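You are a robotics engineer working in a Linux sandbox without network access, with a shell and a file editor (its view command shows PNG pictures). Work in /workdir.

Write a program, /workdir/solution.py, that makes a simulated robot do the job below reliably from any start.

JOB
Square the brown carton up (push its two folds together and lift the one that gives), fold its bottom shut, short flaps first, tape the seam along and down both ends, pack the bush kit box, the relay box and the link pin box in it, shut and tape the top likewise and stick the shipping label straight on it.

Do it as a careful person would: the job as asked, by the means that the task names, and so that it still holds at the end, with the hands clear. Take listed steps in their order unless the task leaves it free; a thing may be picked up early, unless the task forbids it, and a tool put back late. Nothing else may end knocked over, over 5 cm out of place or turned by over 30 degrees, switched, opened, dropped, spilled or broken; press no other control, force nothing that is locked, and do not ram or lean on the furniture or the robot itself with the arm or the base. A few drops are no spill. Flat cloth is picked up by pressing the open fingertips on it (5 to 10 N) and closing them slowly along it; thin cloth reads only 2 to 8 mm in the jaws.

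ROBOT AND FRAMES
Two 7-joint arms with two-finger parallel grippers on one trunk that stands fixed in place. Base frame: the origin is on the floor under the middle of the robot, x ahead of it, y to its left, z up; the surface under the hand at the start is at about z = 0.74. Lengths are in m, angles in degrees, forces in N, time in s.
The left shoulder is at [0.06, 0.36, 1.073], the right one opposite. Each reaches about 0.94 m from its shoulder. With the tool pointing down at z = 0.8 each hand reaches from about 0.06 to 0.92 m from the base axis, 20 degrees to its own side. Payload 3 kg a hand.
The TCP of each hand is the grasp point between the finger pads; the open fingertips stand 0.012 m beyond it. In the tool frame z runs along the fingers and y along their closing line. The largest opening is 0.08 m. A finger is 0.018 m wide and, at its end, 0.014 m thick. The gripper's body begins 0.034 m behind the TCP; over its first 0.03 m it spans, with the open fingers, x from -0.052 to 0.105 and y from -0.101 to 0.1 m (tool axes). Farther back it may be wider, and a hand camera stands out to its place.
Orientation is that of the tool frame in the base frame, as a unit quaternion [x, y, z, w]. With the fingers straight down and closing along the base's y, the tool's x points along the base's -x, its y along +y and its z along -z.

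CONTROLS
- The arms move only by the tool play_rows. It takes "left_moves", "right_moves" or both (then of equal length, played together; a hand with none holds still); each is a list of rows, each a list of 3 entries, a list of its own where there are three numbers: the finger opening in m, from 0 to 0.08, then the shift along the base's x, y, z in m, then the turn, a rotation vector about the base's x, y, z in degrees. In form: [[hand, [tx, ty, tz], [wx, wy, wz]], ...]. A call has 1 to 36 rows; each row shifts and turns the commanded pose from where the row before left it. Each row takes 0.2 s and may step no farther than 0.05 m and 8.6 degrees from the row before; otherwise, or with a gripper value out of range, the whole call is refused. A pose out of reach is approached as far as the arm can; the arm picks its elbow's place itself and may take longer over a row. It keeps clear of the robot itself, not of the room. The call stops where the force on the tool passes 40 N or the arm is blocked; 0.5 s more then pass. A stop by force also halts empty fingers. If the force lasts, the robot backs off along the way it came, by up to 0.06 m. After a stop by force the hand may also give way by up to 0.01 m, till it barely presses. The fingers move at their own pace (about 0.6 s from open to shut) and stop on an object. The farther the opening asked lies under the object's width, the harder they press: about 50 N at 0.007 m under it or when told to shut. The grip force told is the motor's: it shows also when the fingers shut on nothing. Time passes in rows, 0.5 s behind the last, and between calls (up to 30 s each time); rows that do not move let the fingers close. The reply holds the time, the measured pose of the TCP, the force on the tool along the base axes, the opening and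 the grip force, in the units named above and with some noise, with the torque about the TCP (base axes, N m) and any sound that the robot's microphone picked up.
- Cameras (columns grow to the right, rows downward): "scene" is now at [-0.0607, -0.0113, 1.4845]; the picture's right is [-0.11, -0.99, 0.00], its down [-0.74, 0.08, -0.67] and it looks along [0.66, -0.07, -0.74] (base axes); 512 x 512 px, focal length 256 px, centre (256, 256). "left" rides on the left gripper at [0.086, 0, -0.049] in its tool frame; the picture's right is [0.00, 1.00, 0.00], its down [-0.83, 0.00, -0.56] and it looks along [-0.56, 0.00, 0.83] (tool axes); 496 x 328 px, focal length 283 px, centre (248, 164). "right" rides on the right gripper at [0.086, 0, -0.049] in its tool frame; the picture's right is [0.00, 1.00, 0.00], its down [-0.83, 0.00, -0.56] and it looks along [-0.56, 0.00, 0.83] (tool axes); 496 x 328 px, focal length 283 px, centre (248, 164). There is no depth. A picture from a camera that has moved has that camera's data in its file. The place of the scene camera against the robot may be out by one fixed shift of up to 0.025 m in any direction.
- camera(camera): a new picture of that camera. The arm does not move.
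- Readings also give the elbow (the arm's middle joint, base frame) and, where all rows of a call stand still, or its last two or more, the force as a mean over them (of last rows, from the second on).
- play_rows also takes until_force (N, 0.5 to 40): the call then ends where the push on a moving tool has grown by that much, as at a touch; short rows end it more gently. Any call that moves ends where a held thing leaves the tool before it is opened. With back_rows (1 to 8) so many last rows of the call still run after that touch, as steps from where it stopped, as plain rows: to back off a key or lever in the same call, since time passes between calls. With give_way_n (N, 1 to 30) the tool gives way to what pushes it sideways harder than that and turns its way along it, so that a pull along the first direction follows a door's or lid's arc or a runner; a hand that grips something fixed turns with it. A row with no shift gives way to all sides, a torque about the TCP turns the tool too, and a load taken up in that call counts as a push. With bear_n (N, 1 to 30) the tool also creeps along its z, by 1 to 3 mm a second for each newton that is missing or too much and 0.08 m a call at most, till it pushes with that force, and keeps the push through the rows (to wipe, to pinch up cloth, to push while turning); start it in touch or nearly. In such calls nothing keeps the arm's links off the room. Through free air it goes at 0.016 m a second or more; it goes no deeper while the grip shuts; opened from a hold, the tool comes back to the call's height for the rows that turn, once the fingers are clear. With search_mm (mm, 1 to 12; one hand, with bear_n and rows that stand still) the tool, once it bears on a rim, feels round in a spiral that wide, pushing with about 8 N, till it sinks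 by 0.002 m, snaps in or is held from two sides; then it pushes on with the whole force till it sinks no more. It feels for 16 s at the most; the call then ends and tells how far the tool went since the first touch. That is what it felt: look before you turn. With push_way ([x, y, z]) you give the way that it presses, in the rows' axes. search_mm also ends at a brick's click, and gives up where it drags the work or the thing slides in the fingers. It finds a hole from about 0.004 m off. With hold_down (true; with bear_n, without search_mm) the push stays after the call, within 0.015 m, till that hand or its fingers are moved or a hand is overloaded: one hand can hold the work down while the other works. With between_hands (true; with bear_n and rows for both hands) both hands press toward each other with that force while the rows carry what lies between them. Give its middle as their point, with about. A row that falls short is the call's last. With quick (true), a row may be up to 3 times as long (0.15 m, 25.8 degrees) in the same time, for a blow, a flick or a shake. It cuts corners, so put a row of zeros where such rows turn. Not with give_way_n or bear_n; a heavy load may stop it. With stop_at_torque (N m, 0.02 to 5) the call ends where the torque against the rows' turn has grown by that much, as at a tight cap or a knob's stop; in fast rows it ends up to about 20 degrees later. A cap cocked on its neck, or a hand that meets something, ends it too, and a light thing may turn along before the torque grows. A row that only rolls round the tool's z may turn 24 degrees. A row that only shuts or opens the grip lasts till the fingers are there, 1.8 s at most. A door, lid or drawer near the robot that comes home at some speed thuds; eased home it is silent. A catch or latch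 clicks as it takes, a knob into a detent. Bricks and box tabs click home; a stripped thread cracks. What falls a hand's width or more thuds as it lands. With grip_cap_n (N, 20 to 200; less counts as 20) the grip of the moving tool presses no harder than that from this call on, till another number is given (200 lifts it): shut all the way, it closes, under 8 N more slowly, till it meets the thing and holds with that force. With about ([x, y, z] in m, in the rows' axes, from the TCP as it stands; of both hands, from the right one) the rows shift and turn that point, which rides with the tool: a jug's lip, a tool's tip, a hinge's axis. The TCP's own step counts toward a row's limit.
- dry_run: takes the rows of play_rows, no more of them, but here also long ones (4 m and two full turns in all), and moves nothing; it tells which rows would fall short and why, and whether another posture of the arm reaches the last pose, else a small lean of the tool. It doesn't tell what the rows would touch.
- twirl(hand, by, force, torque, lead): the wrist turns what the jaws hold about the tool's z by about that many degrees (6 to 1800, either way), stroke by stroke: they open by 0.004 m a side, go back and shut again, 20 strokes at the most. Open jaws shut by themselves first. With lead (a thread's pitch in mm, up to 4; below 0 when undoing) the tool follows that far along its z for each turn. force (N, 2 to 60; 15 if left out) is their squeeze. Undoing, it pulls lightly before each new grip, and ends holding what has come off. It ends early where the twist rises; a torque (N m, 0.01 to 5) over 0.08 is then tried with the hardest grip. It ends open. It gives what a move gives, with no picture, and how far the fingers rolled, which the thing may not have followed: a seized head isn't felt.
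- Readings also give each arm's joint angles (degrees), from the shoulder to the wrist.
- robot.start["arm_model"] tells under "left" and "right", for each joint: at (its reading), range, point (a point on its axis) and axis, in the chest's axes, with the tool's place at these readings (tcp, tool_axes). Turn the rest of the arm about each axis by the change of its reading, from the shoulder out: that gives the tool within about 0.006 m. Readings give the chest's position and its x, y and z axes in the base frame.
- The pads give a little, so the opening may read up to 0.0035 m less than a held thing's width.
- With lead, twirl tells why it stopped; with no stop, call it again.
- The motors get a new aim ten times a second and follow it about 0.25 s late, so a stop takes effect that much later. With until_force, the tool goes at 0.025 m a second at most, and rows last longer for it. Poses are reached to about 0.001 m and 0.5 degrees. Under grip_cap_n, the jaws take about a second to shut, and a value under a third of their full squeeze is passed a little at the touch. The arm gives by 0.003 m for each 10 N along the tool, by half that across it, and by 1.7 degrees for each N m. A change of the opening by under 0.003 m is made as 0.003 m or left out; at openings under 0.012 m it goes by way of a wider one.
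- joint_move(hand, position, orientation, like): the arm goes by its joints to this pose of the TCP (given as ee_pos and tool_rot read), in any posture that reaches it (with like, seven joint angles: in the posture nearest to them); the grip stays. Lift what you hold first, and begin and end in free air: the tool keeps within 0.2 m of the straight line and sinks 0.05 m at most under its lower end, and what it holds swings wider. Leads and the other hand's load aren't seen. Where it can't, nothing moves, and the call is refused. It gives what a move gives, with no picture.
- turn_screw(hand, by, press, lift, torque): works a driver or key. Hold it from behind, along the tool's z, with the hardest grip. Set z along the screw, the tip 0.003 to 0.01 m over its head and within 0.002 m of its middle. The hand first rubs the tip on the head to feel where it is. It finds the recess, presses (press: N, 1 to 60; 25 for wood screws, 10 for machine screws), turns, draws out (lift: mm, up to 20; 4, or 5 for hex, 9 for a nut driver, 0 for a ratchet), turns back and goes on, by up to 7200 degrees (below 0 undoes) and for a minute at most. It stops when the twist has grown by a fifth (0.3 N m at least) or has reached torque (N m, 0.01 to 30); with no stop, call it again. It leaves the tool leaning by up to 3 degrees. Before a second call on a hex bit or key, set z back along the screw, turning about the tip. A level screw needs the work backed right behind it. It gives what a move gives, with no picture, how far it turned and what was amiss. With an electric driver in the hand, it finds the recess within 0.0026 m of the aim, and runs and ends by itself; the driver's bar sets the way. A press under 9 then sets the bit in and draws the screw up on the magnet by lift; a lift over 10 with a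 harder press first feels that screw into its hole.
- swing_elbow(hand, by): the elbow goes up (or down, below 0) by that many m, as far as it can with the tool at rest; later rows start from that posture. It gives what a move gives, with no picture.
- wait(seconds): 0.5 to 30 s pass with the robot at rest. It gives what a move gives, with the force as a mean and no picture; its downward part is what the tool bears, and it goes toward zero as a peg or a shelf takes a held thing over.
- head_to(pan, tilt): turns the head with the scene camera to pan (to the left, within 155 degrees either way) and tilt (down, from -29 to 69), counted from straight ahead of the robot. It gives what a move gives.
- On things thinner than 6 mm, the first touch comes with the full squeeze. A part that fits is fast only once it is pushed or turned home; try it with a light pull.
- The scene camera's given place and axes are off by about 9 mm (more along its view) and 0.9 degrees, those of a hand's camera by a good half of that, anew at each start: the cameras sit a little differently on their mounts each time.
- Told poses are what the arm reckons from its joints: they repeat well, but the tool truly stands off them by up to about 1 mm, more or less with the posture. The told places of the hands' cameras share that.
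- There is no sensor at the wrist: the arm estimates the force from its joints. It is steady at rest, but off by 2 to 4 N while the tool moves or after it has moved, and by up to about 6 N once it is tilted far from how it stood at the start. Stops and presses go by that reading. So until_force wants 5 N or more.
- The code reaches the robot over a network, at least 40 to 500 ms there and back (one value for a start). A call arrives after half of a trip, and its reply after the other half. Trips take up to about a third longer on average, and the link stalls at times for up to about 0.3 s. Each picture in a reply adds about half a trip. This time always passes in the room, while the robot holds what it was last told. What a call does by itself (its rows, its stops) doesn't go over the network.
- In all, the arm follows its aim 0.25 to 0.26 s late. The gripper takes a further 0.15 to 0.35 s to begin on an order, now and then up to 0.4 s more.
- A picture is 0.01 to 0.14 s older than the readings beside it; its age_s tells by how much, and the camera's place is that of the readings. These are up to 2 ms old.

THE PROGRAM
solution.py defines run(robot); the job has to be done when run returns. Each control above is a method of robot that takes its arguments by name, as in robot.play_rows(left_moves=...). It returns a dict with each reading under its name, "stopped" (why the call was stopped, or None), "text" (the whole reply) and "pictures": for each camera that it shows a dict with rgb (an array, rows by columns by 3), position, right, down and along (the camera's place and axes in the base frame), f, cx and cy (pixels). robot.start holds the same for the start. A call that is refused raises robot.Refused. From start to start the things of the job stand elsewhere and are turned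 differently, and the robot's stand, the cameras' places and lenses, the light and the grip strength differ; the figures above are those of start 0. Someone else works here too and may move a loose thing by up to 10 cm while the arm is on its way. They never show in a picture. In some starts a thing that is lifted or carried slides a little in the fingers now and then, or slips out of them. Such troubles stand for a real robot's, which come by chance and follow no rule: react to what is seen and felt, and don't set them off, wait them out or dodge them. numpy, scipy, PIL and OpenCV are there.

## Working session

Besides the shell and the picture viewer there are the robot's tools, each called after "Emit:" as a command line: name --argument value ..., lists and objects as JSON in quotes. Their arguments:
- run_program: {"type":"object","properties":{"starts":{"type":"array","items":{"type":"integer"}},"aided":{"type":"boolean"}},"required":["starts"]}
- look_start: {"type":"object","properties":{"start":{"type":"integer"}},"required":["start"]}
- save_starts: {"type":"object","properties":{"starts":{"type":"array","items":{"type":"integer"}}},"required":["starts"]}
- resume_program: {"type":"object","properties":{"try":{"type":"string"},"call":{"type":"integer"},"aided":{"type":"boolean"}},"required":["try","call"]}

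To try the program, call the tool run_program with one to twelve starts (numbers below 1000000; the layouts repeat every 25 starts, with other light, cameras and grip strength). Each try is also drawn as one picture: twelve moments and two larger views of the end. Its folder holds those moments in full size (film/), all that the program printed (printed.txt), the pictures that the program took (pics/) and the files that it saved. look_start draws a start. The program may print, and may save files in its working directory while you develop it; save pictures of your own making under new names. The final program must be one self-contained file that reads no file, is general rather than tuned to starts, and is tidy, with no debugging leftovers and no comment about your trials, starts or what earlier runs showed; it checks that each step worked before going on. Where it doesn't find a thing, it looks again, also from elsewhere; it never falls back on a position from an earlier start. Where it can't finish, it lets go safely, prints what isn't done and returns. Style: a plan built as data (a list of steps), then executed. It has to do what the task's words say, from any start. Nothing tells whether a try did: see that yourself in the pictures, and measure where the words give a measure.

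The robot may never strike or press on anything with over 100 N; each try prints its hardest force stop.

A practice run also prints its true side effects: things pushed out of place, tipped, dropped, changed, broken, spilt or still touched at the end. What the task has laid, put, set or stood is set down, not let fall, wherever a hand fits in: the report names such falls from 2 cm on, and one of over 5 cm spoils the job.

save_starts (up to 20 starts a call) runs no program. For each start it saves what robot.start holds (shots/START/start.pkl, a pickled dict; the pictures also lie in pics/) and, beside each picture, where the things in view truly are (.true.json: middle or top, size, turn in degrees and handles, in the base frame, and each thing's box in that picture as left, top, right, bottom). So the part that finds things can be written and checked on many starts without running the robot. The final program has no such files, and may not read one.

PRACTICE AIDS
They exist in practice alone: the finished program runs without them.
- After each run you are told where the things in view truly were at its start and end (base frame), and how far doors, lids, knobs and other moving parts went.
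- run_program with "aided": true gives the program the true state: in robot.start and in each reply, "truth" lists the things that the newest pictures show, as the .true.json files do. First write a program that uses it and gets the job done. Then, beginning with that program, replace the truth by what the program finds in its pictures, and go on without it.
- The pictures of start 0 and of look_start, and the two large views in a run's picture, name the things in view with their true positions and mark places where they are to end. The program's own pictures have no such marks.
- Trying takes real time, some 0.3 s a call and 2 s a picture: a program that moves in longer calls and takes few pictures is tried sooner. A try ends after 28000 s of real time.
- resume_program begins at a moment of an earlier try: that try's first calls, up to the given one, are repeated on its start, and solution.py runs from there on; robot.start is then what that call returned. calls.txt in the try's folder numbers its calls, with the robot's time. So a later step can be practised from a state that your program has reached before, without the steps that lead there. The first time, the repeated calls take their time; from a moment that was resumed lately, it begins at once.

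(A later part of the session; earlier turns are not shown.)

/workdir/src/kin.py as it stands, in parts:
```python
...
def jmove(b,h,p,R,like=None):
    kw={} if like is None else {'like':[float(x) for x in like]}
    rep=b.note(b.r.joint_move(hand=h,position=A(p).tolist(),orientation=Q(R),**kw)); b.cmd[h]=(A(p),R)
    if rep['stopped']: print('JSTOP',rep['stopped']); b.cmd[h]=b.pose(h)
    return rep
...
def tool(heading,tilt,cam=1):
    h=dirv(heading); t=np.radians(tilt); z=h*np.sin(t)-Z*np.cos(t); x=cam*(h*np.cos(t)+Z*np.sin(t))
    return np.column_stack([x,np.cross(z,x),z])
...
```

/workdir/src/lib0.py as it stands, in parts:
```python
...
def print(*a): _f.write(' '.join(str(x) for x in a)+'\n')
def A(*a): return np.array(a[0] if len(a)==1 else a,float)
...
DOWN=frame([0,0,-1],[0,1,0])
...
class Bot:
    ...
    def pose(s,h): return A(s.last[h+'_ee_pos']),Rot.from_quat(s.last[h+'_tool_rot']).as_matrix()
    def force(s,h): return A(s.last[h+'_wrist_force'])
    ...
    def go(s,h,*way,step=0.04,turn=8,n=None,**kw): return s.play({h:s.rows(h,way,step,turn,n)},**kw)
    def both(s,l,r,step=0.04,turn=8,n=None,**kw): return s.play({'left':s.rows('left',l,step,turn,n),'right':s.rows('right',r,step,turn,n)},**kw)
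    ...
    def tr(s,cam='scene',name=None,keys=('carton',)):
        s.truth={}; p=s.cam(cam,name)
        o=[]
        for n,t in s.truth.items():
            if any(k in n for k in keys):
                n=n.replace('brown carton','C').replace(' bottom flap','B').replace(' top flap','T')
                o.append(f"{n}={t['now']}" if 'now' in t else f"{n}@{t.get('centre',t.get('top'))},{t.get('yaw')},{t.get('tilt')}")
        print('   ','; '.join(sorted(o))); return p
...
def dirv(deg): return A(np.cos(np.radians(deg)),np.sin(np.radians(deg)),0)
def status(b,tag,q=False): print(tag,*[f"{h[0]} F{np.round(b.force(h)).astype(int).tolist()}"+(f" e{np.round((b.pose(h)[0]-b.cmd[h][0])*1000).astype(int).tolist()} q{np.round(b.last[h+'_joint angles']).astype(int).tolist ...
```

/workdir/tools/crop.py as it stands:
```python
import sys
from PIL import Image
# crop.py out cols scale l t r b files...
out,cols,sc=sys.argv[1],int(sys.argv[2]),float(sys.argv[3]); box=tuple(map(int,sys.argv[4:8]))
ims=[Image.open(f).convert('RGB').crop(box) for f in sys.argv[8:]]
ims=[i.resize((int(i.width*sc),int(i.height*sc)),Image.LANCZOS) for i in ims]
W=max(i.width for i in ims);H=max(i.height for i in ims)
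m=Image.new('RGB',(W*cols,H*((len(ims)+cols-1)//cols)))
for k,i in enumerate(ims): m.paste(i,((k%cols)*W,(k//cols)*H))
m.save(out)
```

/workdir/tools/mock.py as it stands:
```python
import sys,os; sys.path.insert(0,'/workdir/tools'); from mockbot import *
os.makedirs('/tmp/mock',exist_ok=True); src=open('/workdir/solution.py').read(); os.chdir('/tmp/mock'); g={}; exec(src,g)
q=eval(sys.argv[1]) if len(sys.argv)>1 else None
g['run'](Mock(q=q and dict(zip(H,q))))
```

Emit:
resume_program --try "040_start0" --call 161 --aided true

```text
start 0: the program ran to its end; ended at 277 s after 40 calls; force stops 0; side effects: none; picture: runs/045_start0/film.png
truly, at the start (base frame, m): bush kit box middle [0.807, -0.333, 0.758], turned 5.0 degrees; brown carton inside top [0.671, 0.071, 0.818], turned -97.0 degrees; relay box middle [0.65, 0.245, 0.758], turned -128.0 degrees; link pin box middle [0.824, 0.265, 0.755], turned -10.0 degrees; shipping label middle [0.933, -0.275, 0.815], turned -71.0 degrees; brown carton back bottom flap middle [0.609, -0.072, 0.751], turned to 0.0 degrees (shut 90.0, open 0.0); brown carton back wall middle [0.697, -0.083, 0.751], turned to 178.0 degrees (shut 90.0, open 0.0); brown carton left bottom flap middle [0.635, 0.111, 0.748], turned to 0.0 degrees (shut 90.0, open 0.0); brown carton back top flap middle [0.785, -0.094, 0.751], turned to 0.0 degrees (shut 90.0, open 0.0); brown carton front bottom flap middle [0.627, 0.076, 0.742], turned to 0.0 degrees (shut 90.0, open 0.0); brown carton left wall middle [0.719, 0.101, 0.748], turned to 2.0 degrees (shut 90.0, open 0.0); brown carton left top flap middle [0.804, 0.09, 0.748], turned to 0.0 degrees (shut 90.0, open 0.0); brown carton front top flap middle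 [0.803, 0.055, 0.742], turned to 0.0 degrees (shut 90.0, open 0.0); label feeder middle [0.958, -0.266, 0.777], turned -71.0 degrees; red tape gun middle [0.818, 0.395, 0.769], turned -4.0 degrees
truly, at the end (base frame, m): brown carton middle [0.681, 0.107, 0.792], turned 0.0 degrees; bush kit box middle [0.807, -0.333, 0.758], turned 5.0 degrees; relay box middle [0.65, 0.245, 0.758], turned -128.0 degrees; link pin box middle [0.824, 0.265, 0.755], turned -10.0 degrees; shipping label middle [0.933, -0.275, 0.815], turned -71.0 degrees; brown carton front top flap middle [0.681, 0.107, 0.881], turned to 0.1 degrees (shut 90.0, open 0.0); brown carton back top flap middle [0.679, -0.046, 0.881], turned to 1.0 degrees (shut 90.0, open 0.0); brown carton left top flap middle [0.569, 0.03, 0.877], turned to 0.0 degrees (shut 90.0, open 0.0); brown carton right top flap middle [0.792, 0.03, 0.877], turned to 0.0 degrees (shut 90.0, open 0.0); brown carton back wall middle [0.679, -0.047, 0.792], turned to 89.1 degrees (shut 90.0, open 0.0); brown carton left wall middle [0.569, 0.03, 0.792], turned to 90.9 degrees (shut 90.0, open 0.0); red tape gun middle [0.819, 0.393, 0.769], turned -4.0 degrees
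truly, parts that move: brown carton back bottom flap turns from 90 (shut) to 0 (open) degrees: 0 at the start, 0 to 90.1 on the way, 90 at the end; brown carton back wall turns from 90 (shut) to 0 (open) degrees: 178 at the start, 89.1 to 178 on the way, 89.1 at the end; brown carton left bottom flap turns from 90 (shut) to 0 (open) degrees: 0 at the start, 0 to 89.7 on the way, 89.7 at the end; brown carton back top flap turns from 90 (shut) to 0 (open) degrees: 0 at the start, 0 to 1 on the way, 1 at the end; brown carton front bottom flap turns from 90 (shut) to 0 (open) degrees: 0 at the start, 0 to 90 on the way, 90 at the end; brown carton left wall turns from 90 (shut) to 0 (open) degrees: 2 at the start, 2 to 90.9 on the way, 90.9 at the end; brown carton left top flap turns from 90 (shut) to 0 (open) degrees: 0 at the start, 0 to 0 on the way, 0 at the end; brown carton front top flap turns from 90 (shut) to 0 (open) degrees: 0 at the start, 0 to 0.9 on the way, 0.1 at the end
```

```bash
cd /workdir; tools/M 60 | cut -c1-300 | paste -sd' ' | sed 's/   */ /g' | fold -w 220
```

```text
/workdir/runs/045_start0/ pre Fy 1.3 0.5 Fz -2.4 -1.3 sq Fy 14.8 -12.0 Fz -0.4 -1.7 C inside@[0.701, 0.064, 0.911],-155.0,None up Fy 14.9 -12.6 Fz -3.6 -0.9 y Fy 14.4 -10.9 Fz -2.4 -0.2 r0 Fy 14.6 -12.7 Fz -3.6 -3.7 C in
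side@[0.682, 0.03, 0.925],180.0,None r15 Fy 14.3 -11.0 Fz -3.9 -1.9 r30 Fy 16.5 -13.1 Fz -3.3 -3.6 r45 Fy 15.2 -11.4 Fz -2.9 -1.5 C inside@[0.742, 0.029, 0.957],180.0,None r60 Fy 14.9 -14.3 Fz -3.6 -0.9 r75 Fy 15.2 -13.0
 Fz -3.3 -1.0 r90 Fy 14.6 -11.0 Fz -2.6 -3.0 C inside@[0.772, 0.03, 0.868],17.0,None dn Fy 15.8 -11.8 Fz 0.9 4.5 rel Fy -0.8 1.6 Fz -3.1 -1.3 C inside@[0.771, 0.028, 0.855],89.0,None mv Fy 2.3 -0.5 Fz -3.2 -1.3 sq Fy 17.
5 -12.8 Fz 0.7 -0.1 r90 Fy 14.7 -13.0 Fz -3.7 -3.3 C inside@[0.773, 0.029, 0.868],63.0,None r105 Fy 16.0 -13.7 Fz -2.3 -2.7 r120 Fy 15.4 -11.9 Fz -2.5 -4.7 r135 Fy 13.5 -9.0 Fz -2.4 -1.6 C inside@[0.751, 0.029, 0.828],0.
0,None r150 Fy 13.5 -12.6 Fz -2.6 -2.1 r165 Fy 13.6 -11.5 Fz -0.6 -2.1 r180 Fy 13.3 -10.9 Fz 5.2 4.3 dn Fy 15.8 -12.3 Fz 7.8 8.2 rel Fy -0.3 0.8 Fz -3.0 -3.8 up Fy 1.3 1.9 Fz -3.1 -2.9 C back wall=89.1; C backT=1.0; C fr
ontB=90.0; C frontT=0.1; C left wall=90.9; C leftT=0.0; C rightT=0.0; C@[0.681, 0.107, 0.792],0.0,90 201 276.7 s camera
```

```bash
cd /workdir; python3 - <<'E'
import json,glob
for s in range(25):
    T={}
    for f in glob.glob(f'shots/{s}/pics/*.true.json'):
        for t in json.load(open(f))['things']: T[t['name']]=t
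    def g(n):
        t=T.get(n); return '%5.2f %5.2f %4d'%(*t['centre'][:2],t['yaw']) if t else '    ?     ?    ?'
    t=T['brown carton inside']
    print('%2d'%s,'C %5.2f %5.2f %4d'%(*t['top'][:2],t['yaw']),*['| '+n[:2]+' '+g(n) for n in('bush kit box','relay box','link pin box','label feeder','red tape gun','carton leaflet')])
E
cat > src/ex31.py <<'E'
def run(robot):
    b=Bot(robot); Y=A(0,1,0); X=A(1,0,0); b.grip={'left':0.07,'right':0.07}; C=A(0.68,0.03,0.8435); KT=('front top','back top','carton@')
    def inner(s,ang,r=0.058,up=0):
        o=Y*s; t=np.radians(ang); R=tool(-90*s,15,-1); tip=C+o*0.0765+(o*np.sin(t)+Z*np.cos(t))*r+(-o*np.cos(t)+Z*np.sin(t))*0.002
        return tip-R[:,2]*0.012-R[:,0]*0.009+Z*up,R,0.06
    def sp(ang,look=False,up=0,**kw):
        b.both([inner(1,ang,up=up)],[inner(-1,ang,up=up)],**{'step':0.01,**kw}); status(b,'a%d'%ang)
        if look: b.tr(name='a%d'%ang,keys=KT)
    sp(-6,up=0.06,step=0.04); sp(-6,True)
    for a in(15,30,45,60,80,100): sp(a,a in(30,60,100))
    for a in(80,60,40): sp(a,a==40)
    sp(40,up=0.1,step=0.03)
    home={'left':(A(0.6,0.3,1.08),DOWN),'right':(A(0.6,-0.3,1.08),DOWN)}; b.both([home['left']],[home['right']])
    for h,c,hd,ht,off,lat,base in(('left',A(0.65,0.245,0),142,0.036,0.016,0.032,0),('right',A(0.807,-0.333,0),5,0.036,0.003,0.022,0),('left',A(0.824,0.265,0),-10,0.03,0.0,-0.02,0.036)):
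        tl=30 if not base else 10; sg=1 if h=='left' else -1
        R=tool(hd,tl); p=c-dirv(hd)*off+Z*(0.74+ht-0.010)-R[:,2]*0.012+Z*0.004*tl/30
        jmove(b,h,p+Z*0.15,R,[10,20,4,100,0,60,15 if hd>100 else -165])
        b.go(h,(p+Z*0.05,R,0.08)); b.go(h,(p,R),step=0.02); b.go(h,(None,None,0.0),grip_cap_n=25); print('grip',b.last[h+'_grip_width'])
        b.go(h,(A(p[0],p[1],1.02),R)); R2=tool(-90*sg,tl); q=A(C[0],C[1]-sg*lat,p[2]+0.007+base)
        jmove(b,h,A(q[0],q[1]+sg*0.1,1.04),R2,[5,25,5,100,50,60,70]); b.go(h,(A(q[0],q[1],0.97),R2)); b.go(h,(q+Z*0.09,R2),step=0.02)
        b.go(h,(q,R2),step=0.005,until_force=6); print('down',np.round(b.pose(h)[0]-q,4),b.force(h)); b.tr(name='in%d'%hd,keys=KT+('box',))
        b.go(h,(None,None,b.last[h+'_grip_width']+0.012)); b.go(h,(b.cmd[h][0]+Z*0.2,None),step=0.02); b.go(h,home[h]); b.tr(name='out%d'%hd,keys=KT+('box',))
    def outer(s,ang,r=0.06,up=0):
        o=Y*s; t=np.radians(ang); R=tool(-90*s,55,-1); tip=C+o*0.0765+(o*np.sin(t)+Z*np.cos(t))*r+(o*np.cos(t)-Z*np.sin(t))*0.002
        return tip-R[:,2]*0.012+Z*up,R,0.08
    b.tr('left','lft',keys=('box',))
E
cat src/lib0.py src/kin.py src/ex31.py > solution.py; python3 tools/mock.py "[[6,-2,1,117,0,65,6],[6,-2,1,117,0,65,6]]" | grep -E '<<<|^ *(1|2) '
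```

```text
 0 C  0.67  0.07  -97 | bu  0.81 -0.33    5 | re  0.65  0.24 -128 | li  0.82  0.27  -10 | la  0.96 -0.27  -71 | re  0.82  0.40   -4 | ca     ?     ?    ?
 1 C  0.66  0.11  -92 | bu  0.68 -0.26 -146 | re  0.68  0.29  -75 | li  0.92  0.28    4 | la  0.83 -0.25  -80 | re     ?     ?    ? | ca     ?     ?    ?
 2 C  0.67  0.01 -110 | bu  0.64 -0.34   31 | re  0.59  0.19 -116 | li  0.70  0.19 -161 | la  0.85 -0.32 -117 | re     ?     ?    ? | ca     ?     ?    ?
 3 C  0.71 -0.01  -93 | bu  0.62 -0.41 -141 | re  0.59  0.15 -124 | li  0.80  0.14   -1 | la  0.79 -0.37 -107 | re  0.78  0.30   13 | ca     ?     ?    ?
 4 C  0.69  0.13  -90 | bu  0.67 -0.24 -120 | re  0.57  0.24   89 | li  0.90  0.13   98 | la  0.82 -0.28  -70 | re     ?     ?    ? | ca     ?     ?    ?
 5 C  0.69  0.02 -104 | bu  0.72 -0.38  -42 | re  0.68  0.20   94 | li  0.77  0.19   25 | la  0.88 -0.30 -112 | re  0.76  0.34   11 | ca     ?     ?    ?
 6 C  0.66 -0.00 -108 | bu  0.62 -0.33   90 | re  0.76  0.19   26 | li  0.89  0.07  -82 | la     ?     ?    ? | re  0.80  0.34   -4 | ca     ?     ?    ?
 7 C  0.67  0.01  -88 | bu  0.74 -0.32  164 | re  0.66  0.20   73 | li  0.78  0.20   21 | la  0.91 -0.32 -120 | re  0.84  0.36  -10 | ca     ?     ?    ?
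 8 C  0.66 -0.05  -91 | bu  0.67 -0.48   71 | re  0.59  0.12  -84 | li  0.78  0.16   -8 | la  0.83 -0.41 -112 | re  0.71  0.28   10 | ca     ?     ?    ?
 9 C  0.67 -0.12  -94 | bu  0.68 -0.53   90 | re  0.59  0.05   12 | li  0.70  0.07  -28 | la  0.85 -0.48  -90 | re     ?     ?    ? | ca     ?     ?    ?
10 C  0.67  0.14 -101 | bu  0.65 -0.24 -101 | re  0.55  0.26  -89 | li  0.85  0.27   -7 | la  0.91 -0.18  -68 | re  0.72  0.44    4 | ca     ?     ?    ?
11 C  0.69  0.01 -102 | bu  0.70 -0.33  -84 | re  0.58  0.20  148 | li  0.75  0.21  -11 | la     ?     ?    ? | re  0.74  0.35   -4 | ca     ?     ?    ?
12 C  0.65  0.02  -72 | bu  0.58 -0.31  -69 | re  0.83  0.23  -79 | li  0.65  0.23  150 | la  0.73 -0.30  -77 | re  0.81  0.37   -1 | ca     ?     ?    ?
13 C  0.68  0.10 -106 | bu  0.72 -0.30  111 | re  0.82  0.28  160 | li  0.70  0.28   19 | la  0.87 -0.26 -106 | re     ?     ?    ? | ca     ?     ?    ?
14 C  0.67  0.10  -94 | bu  0.63 -0.22    0 | re  0.64  0.27  -93 | li  0.84  0.29 -177 | la  0.77 -0.27  -71 | re  0.80  0.46   -8 | ca     ?     ?    ?
15 C  0.63  0.12  -95 | bu  0.63 -0.26   77 | re  0.59  0.30  -57 | li  0.75  0.31  160 | la     ?     ?    ? | re  0.83  0.43    4 | ca     ?     ?    ?
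16 C  0.68  0.04  -96 | bu  0.73 -0.39  -83 | re  0.58  0.17  173 | li  0.81  0.23  -13 | la  0.86 -0.28 -110 | re     ?     ?    ? | ca     ?     ?    ?
17 C  0.67  0.06  -90 | bu  0.61 -0.27 -138 | re  0.61  0.21  -13 | li  0.73  0.24    6 | la  0.87 -0.31 -104 | re  0.73  0.37   -3 | ca     ?     ?    ?
18 C  0.69  0.10  -98 | bu  0.62 -0.25  -70 | re  0.59  0.28 -153 | li  0.80  0.28   -6 | la  0.74 -0.25  -92 | re  0.77  0.46   -5 | ca     ?     ?    ?
19 C  0.64  0.05  -79 | bu  0.62 -0.31 -106 | re  0.72  0.25 -166 | li  0.55  0.26  -90 | la  0.78 -0.29 -106 | re     ?     ?    ? | ca     ?     ?    ?
20 C  0.67  0.08  -94 | bu  0.70 -0.30 -158 | re  0.92  0.15  -22 | li  0.62  0.32 -124 | la  0.90 -0.16 -121 | re     ?     ?    ? | ca     ?     ?    ?
21 C  0.68 -0.03  -90 | bu  0.66 -0.36   92 | re  0.64  0.15  -98 | li  0.78  0.12 -167 | la  0.82 -0.39  -90 | re  0.74  0.27   10 | ca     ?     ?    ?
22 C  0.64 -0.04  -81 | bu  0.72 -0.43  -54 | re  0.60  0.19  -74 | li  0.82  0.22  179 | la     ?     ?    ? | re  0.73  0.36   13 | ca     ?     ?    ?
23 C  0.69  0.12 -111 | bu  0.70 -0.28  156 | re  0.56  0.20  109 | li  0.65  0.28    1 | la  0.85 -0.22 -113 | re     ?     ?    ? | ca     ?     ?    ?
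24 C  0.67  0.12  -86 | bu  0.62 -0.25   80 | re  0.61  0.34  -81 | li  0.82  0.31  155 | la  0.89 -0.18 -117 | re  0.74  0.46    2 | ca     ?     ?    ?
  1 l m56 e0 z1.01 [8,25,14,101,11,50,-76] r m57 e0 z1.01 [11,30,16,95,7,50,-69] gap -0.006 flange/flange <<<
  2 l m68 e0 z0.96 [8,30,14,102,10,43,-77] r m64 e0 z0.96 [12,34,16,97,7,44,-70] gap -0.006 flange/flange <<<
```

```bash
cd /workdir; sed -i 's/R=tool(-90\*s,15,-1)/R=tool(-90*s,20,-1)/' src/ex31.py; cat src/lib0.py src/kin.py src/ex31.py > solution.py; python3 tools/mock.py "[[6,-2,1,117,0,65,6],[6,-2,1,117,0,65,6]]" | grep -E '<<<'
```

```text
(no output)
```

Emit:
resume_program --try "045_start0" --call 201 --aided true

```text
start 0: the program crashed; ended at 337 s after 38 calls; force stops 0; side effects: parcel bushes is still touched; relay box was let fall 3 cm into its place; picture: runs/046_start0/film.png
truly, at the start (base frame, m): bush kit box middle [0.807, -0.333, 0.758], turned 5.0 degrees; brown carton inside top [0.671, 0.071, 0.818], turned -97.0 degrees; relay box middle [0.65, 0.245, 0.758], turned -128.0 degrees; link pin box middle [0.824, 0.265, 0.755], turned -10.0 degrees; shipping label middle [0.933, -0.275, 0.815], turned -71.0 degrees; brown carton back bottom flap middle [0.609, -0.072, 0.751], turned to 0.0 degrees (shut 90.0, open 0.0); brown carton back wall middle [0.697, -0.083, 0.751], turned to 178.0 degrees (shut 90.0, open 0.0); brown carton left bottom flap middle [0.635, 0.111, 0.748], turned to 0.0 degrees (shut 90.0, open 0.0); brown carton back top flap middle [0.785, -0.094, 0.751], turned to 0.0 degrees (shut 90.0, open 0.0); brown carton front bottom flap middle [0.627, 0.076, 0.742], turned to 0.0 degrees (shut 90.0, open 0.0); brown carton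 left wall middle [0.719, 0.101, 0.748], turned to 2.0 degrees (shut 90.0, open 0.0); brown carton left top flap middle [0.804, 0.09, 0.748], turned to 0.0 degrees (shut 90.0, open 0.0); brown carton front top flap middle [0.803, 0.055, 0.742], turned to 0.0 degrees (shut 90.0, open 0.0); label feeder middle [0.958, -0.266, 0.777], turned -71.0 degrees; red tape gun middle [0.818, 0.395, 0.769], turned -4.0 degrees
truly, at the end (base frame, m): brown carton middle [0.695, 0.026, 0.792], turned 11.0 degrees; bush kit box middle [0.806, -0.332, 0.998], turned 5.0 degrees; relay box middle [0.684, -0.018, 0.764], turned -2.0 degrees; link pin box middle [0.824, 0.265, 0.755], turned -10.0 degrees; shipping label middle [0.933, -0.275, 0.815], turned -71.0 degrees; brown carton back top flap middle [0.728, -0.154, 0.868], turned to -48.8 degrees (shut 90.0, open 0.0); label feeder middle [0.958, -0.266, 0.777], turned -71.0 degrees; brown carton back wall middle [0.722, -0.125, 0.792], turned to 89.1 degrees (shut 90.0, open 0.0); brown carton front top flap middle [0.69, 0.055, 0.868], turned to -49.9 degrees (shut 90.0, open 0.0); brown carton right top flap middle [0.819, -0.028, 0.877], turned to 0.0 degrees (shut 90.0, open 0.0); brown carton left top flap middle [0.598, -0.071, 0.877], turned to -0.9 degrees (shut 90.0, open 0.0); brown carton right wall middle [0.819, -0.028, 0.792], turned to 90.9 degrees (shut 90.0, open 0.0); brown carton left wall middle [0.599, -0.071, 0.792], turned to 90.9 degrees (shut 90.0, open 0.0); brown carton right bottom flap middle [0.781, -0.035, 0.745], turned to 89.7 degrees (shut 90.0, open 0.0); red tape gun middle [0.819, 0.393, 0.769], turned -4.0 degrees; brown carton left bottom flap middle [0.637, -0.064, 0.745], turned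 to 89.7 degrees (shut 90.0, open 0.0)
truly, parts that move: brown carton back bottom flap turns from 90 (shut) to 0 (open) degrees: 0 at the start, 0 to 90.1 on the way, 90 at the end; brown carton back wall turns from 90 (shut) to 0 (open) degrees: 178 at the start, 89.1 to 178 on the way, 89.1 at the end; brown carton left bottom flap turns from 90 (shut) to 0 (open) degrees: 0 at the start, 0 to 89.7 on the way, 89.7 at the end; brown carton back top flap turns from 90 (shut) to 0 (open) degrees: 0 at the start, -97 to 1 on the way, -48.8 at the end; brown carton front bottom flap turns from 90 (shut) to 0 (open) degrees: 0 at the start, 0 to 90 on the way, 90 at the end; brown carton left wall turns from 90 (shut) to 0 (open) degrees: 2 at the start, 2 to 90.9 on the way, 90.9 at the end; brown carton left top flap turns from 90 (shut) to 0 (open) degrees: 0 at the start, -0.9 to 0 on the way, -0.9 at the end; brown carton front top flap turns from 90 (shut) to 0 (open) degrees: 0 at the start, -98 to 0.9 on the way, -49.9 at the end
Traceback (most recent call last):
  File "solution.py", line 133, in run
    jmove(b,h,A(q[0],q[1]+sg*0.1,1.04),R2,[5,25,5,100,50,60,70]); b.go(h,(A(q[0],q[1],0.97),R2)); b.go(h,(q+Z*0.09,R2),step=0.02)
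    ~~~~~^^^^^^^^^^^^^^^^^^^^^^^^^^^^^^^^^^^^^^^^^^^^^^^^^^^^^^^
  File "solution.py", line 101, in jmove
    rep=b.note(b.r.joint_move(hand=h,position=A(p).tolist(),orientation=Q(R),**kw)); b.cmd[h]=(A(p),R)
               ~~~~~~~~~~~~~~^^^^^^^^^^^^^^^^^^^^^^^^^^^^^^^^^^^^^^^^^^^^^^^^^^^^^
Refused: it found no way there; nothing moved
```

```bash
cd /workdir; tools/M 60 | cut -c1-260
```

```text
/workdir/runs/046_start0/
a-6 l F[0, 0, -1] r F[-2, 1, 1]
a-6 l F[-1, 0, 0] r F[-1, 0, -1]
    C backT=0.3; C frontT=-0.5
a15 l F[-1, -6, -2] r F[-1, 4, -2]
a30 l F[-1, -7, 1] r F[-1, 6, 1]
    C backT=-26.1; C frontT=-25.4
a45 l F[-1, -6, 3] r F[-2, 5, 3]
a60 l F[0, -5, 4] r F[0, 4, 3]
    C backT=-55.6; C frontT=-56.6
a80 l F[-1, -5, 4] r F[-1, 4, 2]
a100 l F[-2, -3, 6] r F[-2, -1, 3]
    C backT=-97.0; C frontT=-98.0
a80 l F[-1, -2, 0] r F[0, 2, -1]
a60 l F[-2, -1, 0] r F[-2, 2, -2]
a40 l F[-1, 0, -2] r F[-3, 2, -2]
    C backT=-49.5; C frontT=-49.9
a40 l F[-3, 0, -1] r F[-1, 0, -2]
grip 0.0482
STOP stopped in row 10 (left hand): the force on the tool changed by as much as was asked; the commanded pose now lies on the row's lin
down [0.0011 0.0013 0.0523] [-0.2 -0.3  1.4]
    C backT=-48.8; C frontT=-78.7; bush kit box@[0.807, -0.333, 0.758],5.0,0; link pin box@[0.824, 0.265, 0.755],-10.0,0; relay box@[0.681, -0.023, 0.817],0.0,0
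    C backT=-48.8; C frontT=-49.9; bush kit box@[0.807, -0.333, 0.758],5.0,0; link pin box@[0.824, 0.265, 0.755],-10.0,0
grip 0.0505
238 337.0 s play_rows
```

```bash
cd /workdir; python3 tools/crop.py view/a.png 3 2.6 170 130 340 310 runs/046_start0/{a40,in142,out142}.png; cat tools/hand.py | head -40
```

```text
import pickle,numpy as np,cv2
from PIL import Image
out=pickle.load(open('runs/020_start0//hand.pkl','rb')); ims=[]
for k,(pic,(p,R)) in enumerate(out):
    # rectify onto a tool plane, 3 px per mm
    ax=[(0,2,1,0),(1,2,0,0),(1,2,0,0),(1,0,2,-0.05)][k]
    S=2500; W,H=750,620
    i,j=np.meshgrid(np.arange(W),np.arange(H)); P=np.zeros((H,W,3))
    P[...,ax[0]]=(i-W/2)/S; P[...,ax[1]]=(j-H*(0.85 if k<3 else 0.5))/S; P[...,ax[2]]=ax[3]
    Q=P@R.T+p-np.array(pic['position']); z=Q@np.array(pic['along'])
    U=(Q@np.array(pic['right']))/z*pic['f']+pic['cx']; V=(Q@np.array(pic['down']))/z*pic['f']+pic['cy']
    im=cv2.remap(np.ascontiguousarray(pic['rgb']),U.astype('f4'),V.astype('f4'),cv2.INTER_CUBIC)
    for m in range(-10,11):
        x=int(W/2+m*0.02*S); y=int(H*(0.85 if k<3 else 0.5)+m*0.02*S)
        o=im.copy(); cv2.line(o,(x,0),(x,H),(255,0,0) if m==0 else (0,200,0),1); cv2.line(o,(0,y),(W,y),(255,0,0) if m==0 else (0,200,0),1); im=cv2.addWeighted(im,0.6,o,0.4,0)
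    ims.append(im)
Image.fromarray(np.vstack([np.hstack(ims[:2]),np.hstack(ims[2:])])).save('view/a.png')
```

View /workdir/view/a.png

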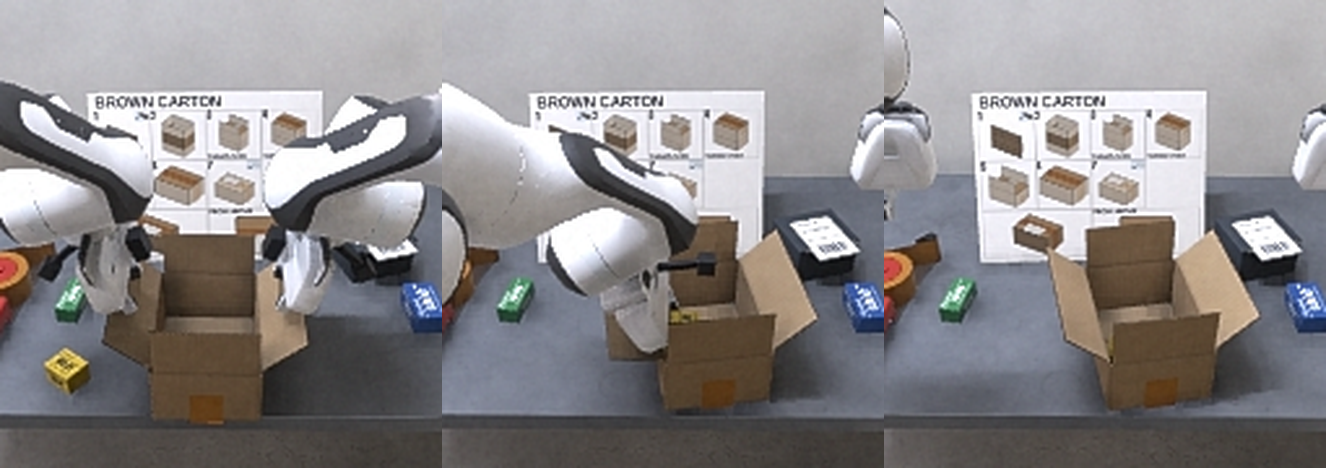

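```bash
cd /workdir; python3 - <<'E'
s=open('src/ex31.py').read()
s=s.replace("    sp(-6,up=0.06","""    for c,hd,ht,to in((A(0.65,0.245,0),142,0.036,A(0.64,0.62,0)),(A(0.824,0.265,0),170,0.03,A(0.76,0.62,0))):
        R=tool(hd,0); p=c+Z*(0.74+ht-0.01); b.go('left',(p+Z*0.25,R,0.08),(p+Z*0.04,R)); b.go('left',(p,R),step=0.02); b.go('left',(None,None,0.0),grip_cap_n=25)
        q=to+Z*p[2]; R=tool(90,0); b.go('left',(p+Z*0.08,None),(q+Z*0.08,R),(q+Z*0.01,R)); b.go('left',(q+Z*0.0005,R),step=0.005); b.go('left',(None,None,0.08)); b.go('left',(q+Z*0.25,R))
    b.go('left',(A(0.6,0.3,1.08),DOWN))
    sp(-6,up=0.06""")
a=s.index("    for h,c,hd,ht,off"); 
s=s[:a]+"""    for h,c,hd,ht,off,lat,base in(('left',A(0.64,0.62,0),-90,0.036,0.016,0.032,0),('right',A(0.807,-0.333,0),5,0.036,0.003,0.022,0),('left',A(0.76,0.62,0),-90,0.03,0.0,-0.02,0.036)):
        tl=30 if not base else 15; sg=1 if h=='left' else -1
        R=tool(hd,tl); p=c-dirv(hd)*off+Z*(0.74+ht-0.010)-R[:,2]*0.012+Z*0.004*tl/30
        if h=='right': b.go(h,(None,tool(90,tl)))
        b.go(h,(p+Z*0.2,R,0.08),(p+Z*0.05,R)); b.go(h,(p,R),step=0.02); b.go(h,(None,None,0.0),grip_cap_n=25); print('grip',b.last[h+'_grip_width'])
        R2=tool(-90*sg,tl); q=A(C[0],C[1]-sg*lat,p[2]+0.007+base)
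        b.go(h,(A(p[0],p[1],0.98),R),(A(q[0],q[1],0.98),R2)); b.go(h,(q+Z*0.09,R2),step=0.02); b.tr(keys=KT)
        b.go(h,(q,R2),step=0.005,until_force=6); print('down',np.round(b.pose(h)[0]-q,4),b.force(h)); b.tr(name='in%d'%(ht*1000+off*1000),keys=KT+('box',)); b.tr(h,'h%d'%(ht*1000+off*1000),keys=KT+('box',))
        b.go(h,(None,None,b.last[h+'_grip_width']+0.012)); b.go(h,(b.cmd[h][0]+Z*0.2,None),step=0.02); b.tr(h,'o%d'%(ht*1000+off*1000),keys=KT+('box',)); b.go(h,home[h])
    def outer(s,ang,r=0.06,up=0):
        o=Y*s; t=np.radians(ang); R=tool(-90*s,55,-1); tip=C+o*0.0765+(o*np.sin(t)+Z*np.cos(t))*r+(o*np.cos(t)-Z*np.sin(t))*0.002
        return tip-R[:,2]*0.012+R[:,0]*0.009+Z*up,R,0.08
    b.tr(name='packed',keys=KT)
"""
open('src/ex31.py','w').write(s)
E
cat src/lib0.py src/kin.py src/ex31.py > solution.py; python3 tools/mock.py "[[6,-2,1,117,0,65,6],[6,-2,1,117,0,65,6]]" | grep -E '<<<'
```

```text
 39 r m 0 e81 z0.87 [50,67,-57,95,94,36,119]  <<<
 40 r m 0 e24 z0.82 [45,68,-50,91,96,31,119]  <<<
 41 r m 0 e14 z0.82 [45,68,-49,91,95,30,119]  <<<
 42 r m 0 e74 z0.86 [73,53,-64,86,81,73,83]  <<<
```

Emit:
resume_program --try "045_start0" --call 201 --aided true

```text
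start 0: the program ran to its end; ended at 366 s after 48 calls; force stops 0; side effects: none; picture: runs/047_start0/film.png
truly, at the start (base frame, m): bush kit box middle [0.807, -0.333, 0.758], turned 5.0 degrees; brown carton inside top [0.671, 0.071, 0.818], turned -97.0 degrees; relay box middle [0.65, 0.245, 0.758], turned -128.0 degrees; link pin box middle [0.824, 0.265, 0.755], turned -10.0 degrees; shipping label middle [0.933, -0.275, 0.815], turned -71.0 degrees; brown carton back bottom flap middle [0.609, -0.072, 0.751], turned to 0.0 degrees (shut 90.0, open 0.0); brown carton back wall middle [0.697, -0.083, 0.751], turned to 178.0 degrees (shut 90.0, open 0.0); brown carton left bottom flap middle [0.635, 0.111, 0.748], turned to 0.0 degrees (shut 90.0, open 0.0); brown carton back top flap middle [0.785, -0.094, 0.751], turned to 0.0 degrees (shut 90.0, open 0.0); brown carton front bottom flap middle [0.627, 0.076, 0.742], turned to 0.0 degrees (shut 90.0, open 0.0); brown carton left wall middle [0.719, 0.101, 0.748], turned to 2.0 degrees (shut 90.0, open 0.0); brown carton left top flap middle [0.804, 0.09, 0.748], turned to 0.0 degrees (shut 90.0, open 0.0); brown carton front top flap middle [0.803, 0.055, 0.742], turned to 0.0 degrees (shut 90.0, open 0.0); label feeder middle [0.958, -0.266, 0.777], turned -71.0 degrees; red tape gun middle [0.818, 0.395, 0.769], turned -4.0 degrees
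truly, at the end (base frame, m): brown carton middle [0.682, 0.091, 0.792], turned 0.0 degrees; bush kit box middle [0.807, -0.333, 0.758], turned 5.0 degrees; brown carton inside top [0.682, 0.014, 0.748], turned 0.0 degrees; relay box middle [0.68, -0.039, 0.761], turned 180.0 degrees; link pin box middle [0.759, 0.619, 0.755], turned -90.0 degrees; shipping label middle [0.933, -0.275, 0.815], turned -71.0 degrees; brown carton back top flap middle [0.679, -0.092, 0.868], turned to -48.7 degrees (shut 90.0, open 0.0); brown carton front top flap middle [0.682, 0.12, 0.868], turned to -49.0 degrees (shut 90.0, open 0.0); label feeder middle [0.958, -0.266, 0.777], turned -71.0 degrees; brown carton back wall middle [0.679, -0.063, 0.792], turned to 89.1 degrees (shut 90.0, open 0.0); brown carton left top flap middle [0.569, 0.014, 0.877], turned to 0.0 degrees (shut 90.0, open 0.0); brown carton right top flap middle [0.792, 0.014, 0.877], turned to 0.0 degrees (shut 90.0, open 0.0); brown carton right wall middle [0.792, 0.014, 0.792], turned to 90.9 degrees (shut 90.0, open 0.0); brown carton back bottom flap middle [0.679, -0.025, 0.742], turned to 90.0 degrees (shut 90.0, open 0.0); brown carton left wall middle [0.569, 0.014, 0.792], turned to 90.9 degrees (shut 90.0, open 0.0); red tape gun middle [0.819, 0.393, 0.769], turned -4.0 degrees
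truly, parts that move: brown carton back bottom flap turns from 90 (shut) to 0 (open) degrees: 0 at the start, 0 to 90 on the way, 90 at the end; brown carton back wall turns from 90 (shut) to 0 (open) degrees: 178 at the start, 89.1 to 178 on the way, 89.1 at the end; brown carton left bottom flap turns from 90 (shut) to 0 (open) degrees: 0 at the start, 0 to 89.7 on the way, 89.7 at the end; brown carton back top flap turns from 90 (shut) to 0 (open) degrees: 0 at the start, -96.5 to 1 on the way, -48.7 at the end; brown carton front bottom flap turns from 90 (shut) to 0 (open) degrees: 0 at the start, 0 to 90 on the way, 90 at the end; brown carton left wall turns from 90 (shut) to 0 (open) degrees: 2 at the start, 2 to 90.9 on the way, 90.9 at the end; brown carton left top flap turns from 90 (shut) to 0 (open) degrees: 0 at the start, 0 to 0 on the way, 0 at the end; brown carton front top flap turns from 90 (shut) to 0 (open) degrees: 0 at the start, -97.5 to 0.1 on the way, -49 at the end
```

```bash
cd /workdir; tools/M 60 | sed -n '/^grip/,$p' | cut -c1-260 | sed 's/ kit box//g; s/ pin box//g; s/ box//g'
```

```text
grip 0.0482
    C backT=-49.0; C frontT=-49.4
down [ 0.0004 -0.0005  0.0006] [-0.6 -0.2  0.1]
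    C backT=-48.7; C frontT=-49.0; bush@[0.807, -0.333, 0.758],5.0,0; link@[0.759, 0.619, 0.755],-90.0,0; relay@[0.68, -0.03, 0.775],180.0,26
    C backT=-48.7; C frontT=-49.0; bush@[0.807, -0.333, 0.758],5.0,0; link@[0.759, 0.619, 0.755],-90.0,0; relay@[0.68, -0.03, 0.775],180.0,26
    C backT=-48.7; C frontT=-49.0; bush@[0.807, -0.333, 0.758],5.0,0; link@[0.759, 0.619, 0.755],-90.0,0; relay@[0.68, -0.039, 0.761],180.0,0
FAR right row 10 (row 10: joint 7 at its end (1 is at the shoulder); short by 0.01 m and 4.0 degrees)
249 366.4 s play_rows
```

```bash
cd /workdir; sed -n '218,238p' runs/047_start0/calls.txt | tr '\n' ';'; cat > src/ex32.py <<'E'
def run(robot):
    b=Bot(robot); Y=A(0,1,0); X=A(1,0,0); b.grip={'left':0.06,'right':0.06}; C=A(0.68,0.03,0.8435); KT=('front top','back top','inside')
    home={'left':(A(0.6,0.3,1.08),DOWN),'right':(A(0.6,-0.3,1.08),DOWN)}
    h='right'; R=tool(185,0); p=A(0.807,-0.333,0.766); b.go(h,(p+Z*0.25,R,0.08),(p+Z*0.04,R)); b.go(h,(p,R),step=0.02); b.go(h,(None,None,0.0),grip_cap_n=25)
    q=A(0.65,-0.55,p[2]); R=tool(90,0); b.go(h,(p+Z*0.08,None),(q+Z*0.08,R),(q+Z*0.01,R)); b.go(h,(q+Z*0.0005,R),step=0.005); b.go(h,(None,None,0.08)); b.go(h,(q+Z*0.2,R))
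    for nm,h,c,ht,off,lat,base in(('re','left',A(0.64,0.62,0),0.036,0.020,0.029,0),('bu','right',A(0.65,-0.55,0),0.036,0.002,0.024,0),('li','left',A(0.759,0.619,0),0.03,0.0,-0.02,0.036)):
        tl=30 if not base else 0; sg=1 if h=='left' else -1; hd=-90*sg
        R=tool(hd,tl); p=c-dirv(hd)*off+Z*(0.74+ht-0.001)
        b.go(h,(p+Z*0.25,R,0.08),(p+Z*0.05,R)); b.go(h,(p,R),step=0.02); b.go(h,(None,None,0.0),grip_cap_n=25); print('grip',b.last[h+'_grip_width'])
        q=A(C[0],C[1]-sg*lat,p[2]+0.0075+base)
        b.go(h,(A(p[0],p[1],0.98),R),(A(q[0],q[1],0.98),R)); b.go(h,(q+Z*0.09,R),step=0.02)
        b.go(h,(q,R),step=0.005,until_force=6); print('down',np.round(b.pose(h)[0]-q,4),b.force(h)); b.tr(h,'h'+nm,keys=KT+('box',))
        b.go(h,(None,None,b.last[h+'_grip_width']+0.012)); b.go(h,(b.cmd[h][0]+Z*0.2,None),step=0.02); b.tr(h,'o'+nm,keys=KT+('box',)); b.go(h,home[h])
    def outer(s,ang,r=0.06,up=0):
        o=Y*s; t=np.radians(ang); R=tool(-90*s,70,1); tip=C+o*0.0765+(o*np.sin(t)+Z*np.cos(t))*r+(o*np.cos(t)-Z*np.sin(t))*0.002
        return tip-R[:,2]*0.012-R[:,0]*0.009+Z*up,R,0.08
    b.tr(name='packed',keys=KT)
E
cat src/lib0.py src/kin.py src/ex32.py > solution.py; python3 tools/mock.py "[[6,-2,1,117,0,65,6],[6,-2,1,117,0,65,6]]" | grep -E '<<<'
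```

```text
218 316.6 s play_rows;219 316.7 s camera;220 318.1 s play_rows;221 319.2 s play_rows;222 319.3 s camera;223 320.6 s play_rows;224 321.6 s play_rows;225 321.7 s camera;226 323.1 s play_rows;227 324.4 s play_rows;228 324.5 s camera;229 325.9 s play_rows;230 327.1 s play_rows;231 328.4 s play_rows;232 328.5 s camera;233 330.1 s play_rows;234 333.2 s play_rows;235 337.1 s play_rows;236 338.5 s play_rows;237 340.9 s play_rows;238 346.0 s play_rows;
```

```bash
cd /workdir; python3 - <<'E'
s=open('src/ex32.py').read()
a=s.index("    def outer")
s=s[:a]+"""    def outer(s,ang,r=0.06,out=0,up=0):
        o=Y*s; t=np.radians(ang); R=tool(-90*s,60,-1); tip=C+o*0.0765+(o*np.sin(t)+Z*np.cos(t))*r+(o*np.cos(t)-Z*np.sin(t))*0.002
        return tip-R[:,2]*0.012+R[:,0]*0.009+Z*up+o*out,R,0.08
    b.tr(name='packed',keys=KT)
    def ou(ang,look=False,out=0,up=0,**kw):
        b.both([outer(1,ang,0.06,out,up)],[outer(-1,ang,0.06,out,up)],**{'step':0.01,**kw}); status(b,'a%d'%ang)
        if look: b.tr(name='u%d'%ang,keys=KT)
    ou(55,out=0.03,up=0.12,step=0.04); ou(55,out=0.03,step=0.04); ou(25); 
    for a in(0,-10,-20,-30): ou(a,True); ou(a+35,True)
"""
open('src/ex32.py','w').write(s)
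E
cat src/lib0.py src/kin.py src/ex32.py > solution.py; python3 tools/mock.py "[[6,-2,1,117,0,65,6],[6,-2,1,117,0,65,6]]" | grep -E '<<<'
```

```text
(no output)
```

Emit:
resume_program --try "047_start0" --call 234 --aided true

```text
start 0: the program ran to its end; ended at 448 s after 60 calls; force stops 0; side effects: none; picture: runs/048_start0/film.png
truly, at the start (base frame, m): bush kit box middle [0.807, -0.333, 0.758], turned 5.0 degrees; brown carton inside top [0.671, 0.071, 0.818], turned -97.0 degrees; relay box middle [0.65, 0.245, 0.758], turned -128.0 degrees; link pin box middle [0.824, 0.265, 0.755], turned -10.0 degrees; shipping label middle [0.933, -0.275, 0.815], turned -71.0 degrees; brown carton back bottom flap middle [0.609, -0.072, 0.751], turned to 0.0 degrees (shut 90.0, open 0.0); brown carton back wall middle [0.697, -0.083, 0.751], turned to 178.0 degrees (shut 90.0, open 0.0); brown carton left bottom flap middle [0.635, 0.111, 0.748], turned to 0.0 degrees (shut 90.0, open 0.0); brown carton back top flap middle [0.785, -0.094, 0.751], turned to 0.0 degrees (shut 90.0, open 0.0); brown carton front bottom flap middle [0.627, 0.076, 0.742], turned to 0.0 degrees (shut 90.0, open 0.0); brown carton left wall middle [0.719, 0.101, 0.748], turned to 2.0 degrees (shut 90.0, open 0.0); brown carton left top flap middle [0.804, 0.09, 0.748], turned to 0.0 degrees (shut 90.0, open 0.0); brown carton front top flap middle [0.803, 0.055, 0.742], turned to 0.0 degrees (shut 90.0, open 0.0); label feeder middle [0.958, -0.266, 0.777], turned -71.0 degrees; red tape gun middle [0.818, 0.395, 0.769], turned -4.0 degrees
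truly, at the end (base frame, m): brown carton middle [0.681, 0.108, 0.792], turned 0.0 degrees; bush kit box middle [0.681, 0.056, 0.761], turned -91.0 degrees; relay box middle [0.677, -0.021, 0.762], turned 178.0 degrees; link pin box middle [0.68, 0.05, 0.794], turned -92.0 degrees; brown carton front top flap middle [0.681, 0.104, 0.881], turned to 5.9 degrees (shut 90.0, open 0.0); brown carton back top flap middle [0.679, -0.042, 0.881], turned to 5.9 degrees (shut 90.0, open 0.0); brown carton back wall middle [0.679, -0.046, 0.792], turned to 89.1 degrees (shut 90.0, open 0.0); brown carton left top flap middle [0.568, 0.031, 0.877], turned to -0.2 degrees (shut 90.0, open 0.0); brown carton right top flap middle [0.792, 0.031, 0.877], turned to 0.0 degrees (shut 90.0, open 0.0); brown carton front bottom flap middle [0.681, 0.07, 0.742], turned to 90.0 degrees (shut 90.0, open 0.0); brown carton back bottom flap middle [0.679, -0.008, 0.742], turned to 90.0 degrees (shut 90.0, open 0.0); brown carton left wall middle [0.568, 0.031, 0.792], turned to 90.9 degrees (shut 90.0, open 0.0); brown carton right wall middle [0.792, 0.031, 0.792], turned to 90.9 degrees (shut 90.0, open 0.0); brown carton left bottom flap middle [0.606, 0.03, 0.745], turned to 89.7 degrees (shut 90.0, open 0.0); brown carton right bottom flap middle [0.754, 0.031, 0.745], turned to 89.7 degrees (shut 90.0, open 0.0); red tape gun middle [0.819, 0.393, 0.769], turned -4.0 degrees
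truly, parts that move: brown carton back bottom flap turns from 90 (shut) to 0 (open) degrees: 0 at the start, 0 to 90 on the way, 90 at the end; brown carton back wall turns from 90 (shut) to 0 (open) degrees: 178 at the start, 89.1 to 178 on the way, 89.1 at the end; brown carton left bottom flap turns from 90 (shut) to 0 (open) degrees: 0 at the start, 0 to 89.7 on the way, 89.7 at the end; brown carton back top flap turns from 90 (shut) to 0 (open) degrees: 0 at the start, -96.5 to 29.5 on the way, 5.9 at the end; brown carton front bottom flap turns from 90 (shut) to 0 (open) degrees: 0 at the start, 0 to 90 on the way, 90 at the end; brown carton left wall turns from 90 (shut) to 0 (open) degrees: 2 at the start, 2 to 90.9 on the way, 90.9 at the end; brown carton left top flap turns from 90 (shut) to 0 (open) degrees: 0 at the start, -0.2 to 0 on the way, -0.2 at the end; brown carton front top flap turns from 90 (shut) to 0 (open) degrees: 0 at the start, -97.5 to 31.6 on the way, 5.9 at the end
```

```bash
cd /workdir; tools/M 70 | cut -c1-260 | sed 's/ kit box//g; s/ pin box//g; s/ box//g'
```

```text
/workdir/runs/048_start0/
grip 0.0485
down [ 0.001  -0.0008  0.0011] [-0.9 -0.8 -1.5]
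    C backT=-49.0; C inside@[0.682, 0.03, 0.748],0.0,None; bush@[0.65, -0.549, 0.758],-89.0,0; link@[0.759, 0.619, 0.755],-90.0,0; relay@[0.681, -0.02, 0.766],180.0,0
    C backT=-49.0; C frontT=-49.4; C inside@[0.681, 0.032, 0.748],2.0,None; bush@[0.65, -0.549, 0.758],-89.0,0; link@[0.759, 0.619, 0.755],-90.0,0; relay@[0.679, -0.02, 0.761],180.0,0
grip 0.0508
down [ 0.0002  0.0004 -0.0005] [-2.5  1.3 -3.6]
    C frontT=-49.4; C inside@[0.681, 0.032, 0.748],2.0,None; bush@[0.68, 0.058, 0.766],-90.0,0; link@[0.759, 0.619, 0.755],-90.0,0; relay@[0.679, -0.02, 0.761],180.0,0
    C backT=-48.9; C frontT=-49.4; C inside@[0.681, 0.032, 0.748],2.0,None; bush@[0.68, 0.058, 0.762],-90.0,0; link@[0.759, 0.619, 0.755],-90.0,0; relay@[0.679, -0.02, 0.761],180.0,0
grip 0.0353
down [ 0.     -0.0006 -0.0008] [ 0.  -1.2 -0.1]
    C frontT=-49.4; C inside@[0.681, 0.032, 0.748],2.0,None; bush@[0.68, 0.058, 0.762],-90.0,0; link@[0.68, 0.052, 0.799],-90.0,0; relay@[0.679, -0.02, 0.761],180.0,0
    C backT=-48.9; C frontT=-49.4; C inside@[0.681, 0.032, 0.748],2.0,None; bush@[0.68, 0.058, 0.761],-90.0,0; link@[0.68, 0.052, 0.794],-90.0,0; relay@[0.679, -0.02, 0.762],180.0,0
    C backT=-48.9; C frontT=-49.4; C inside@[0.681, 0.032, 0.748],2.0,None
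a55 l F[-1, 1, -2] r F[0, 0, -3]
a55 l F[0, 0, -2] r F[-5, 1, -3]
a25 l F[-1, 4, -3] r F[-4, 0, -3]
a0 l F[0, 5, -2] r F[-5, -2, -3]
    C backT=-1.0; C frontT=2.7; C inside@[0.682, 0.032, 0.748],0.0,None
a35 l F[0, 0, -2] r F[-3, 2, -3]
    C backT=-19.7; C frontT=-16.3; C inside@[0.682, 0.032, 0.748],0.0,None
a-10 l F[-1, 4, -3] r F[-3, -2, -2]
    C backT=8.8; C frontT=12.5; C inside@[0.682, 0.032, 0.748],0.0,None
a25 l F[-1, 0, -3] r F[-2, 1, -4]
    C backT=-9.9; C frontT=-6.3; C inside@[0.682, 0.032, 0.748],0.0,None
a-20 l F[-1, 3, -1] r F[-2, -1, 0]
    C backT=19.1; C frontT=23.0; C inside@[0.682, 0.032, 0.748],0.0,None
a15 l F[-1, 0, -2] r F[-4, 2, -3]
    C backT=0.6; C frontT=4.3; C inside@[0.682, 0.032, 0.748],0.0,None
a-30 l F[-1, 6, -1] r F[-3, -2, -5]
    C backT=29.5; C frontT=31.6; C inside@[0.681, 0.031, 0.748],0.0,None
a5 l F[-1, 0, -2] r F[-2, 2, -3]
    C backT=5.9; C frontT=5.9; C inside@[0.681, 0.031, 0.748],0.0,None
294 447.8 s camera
```

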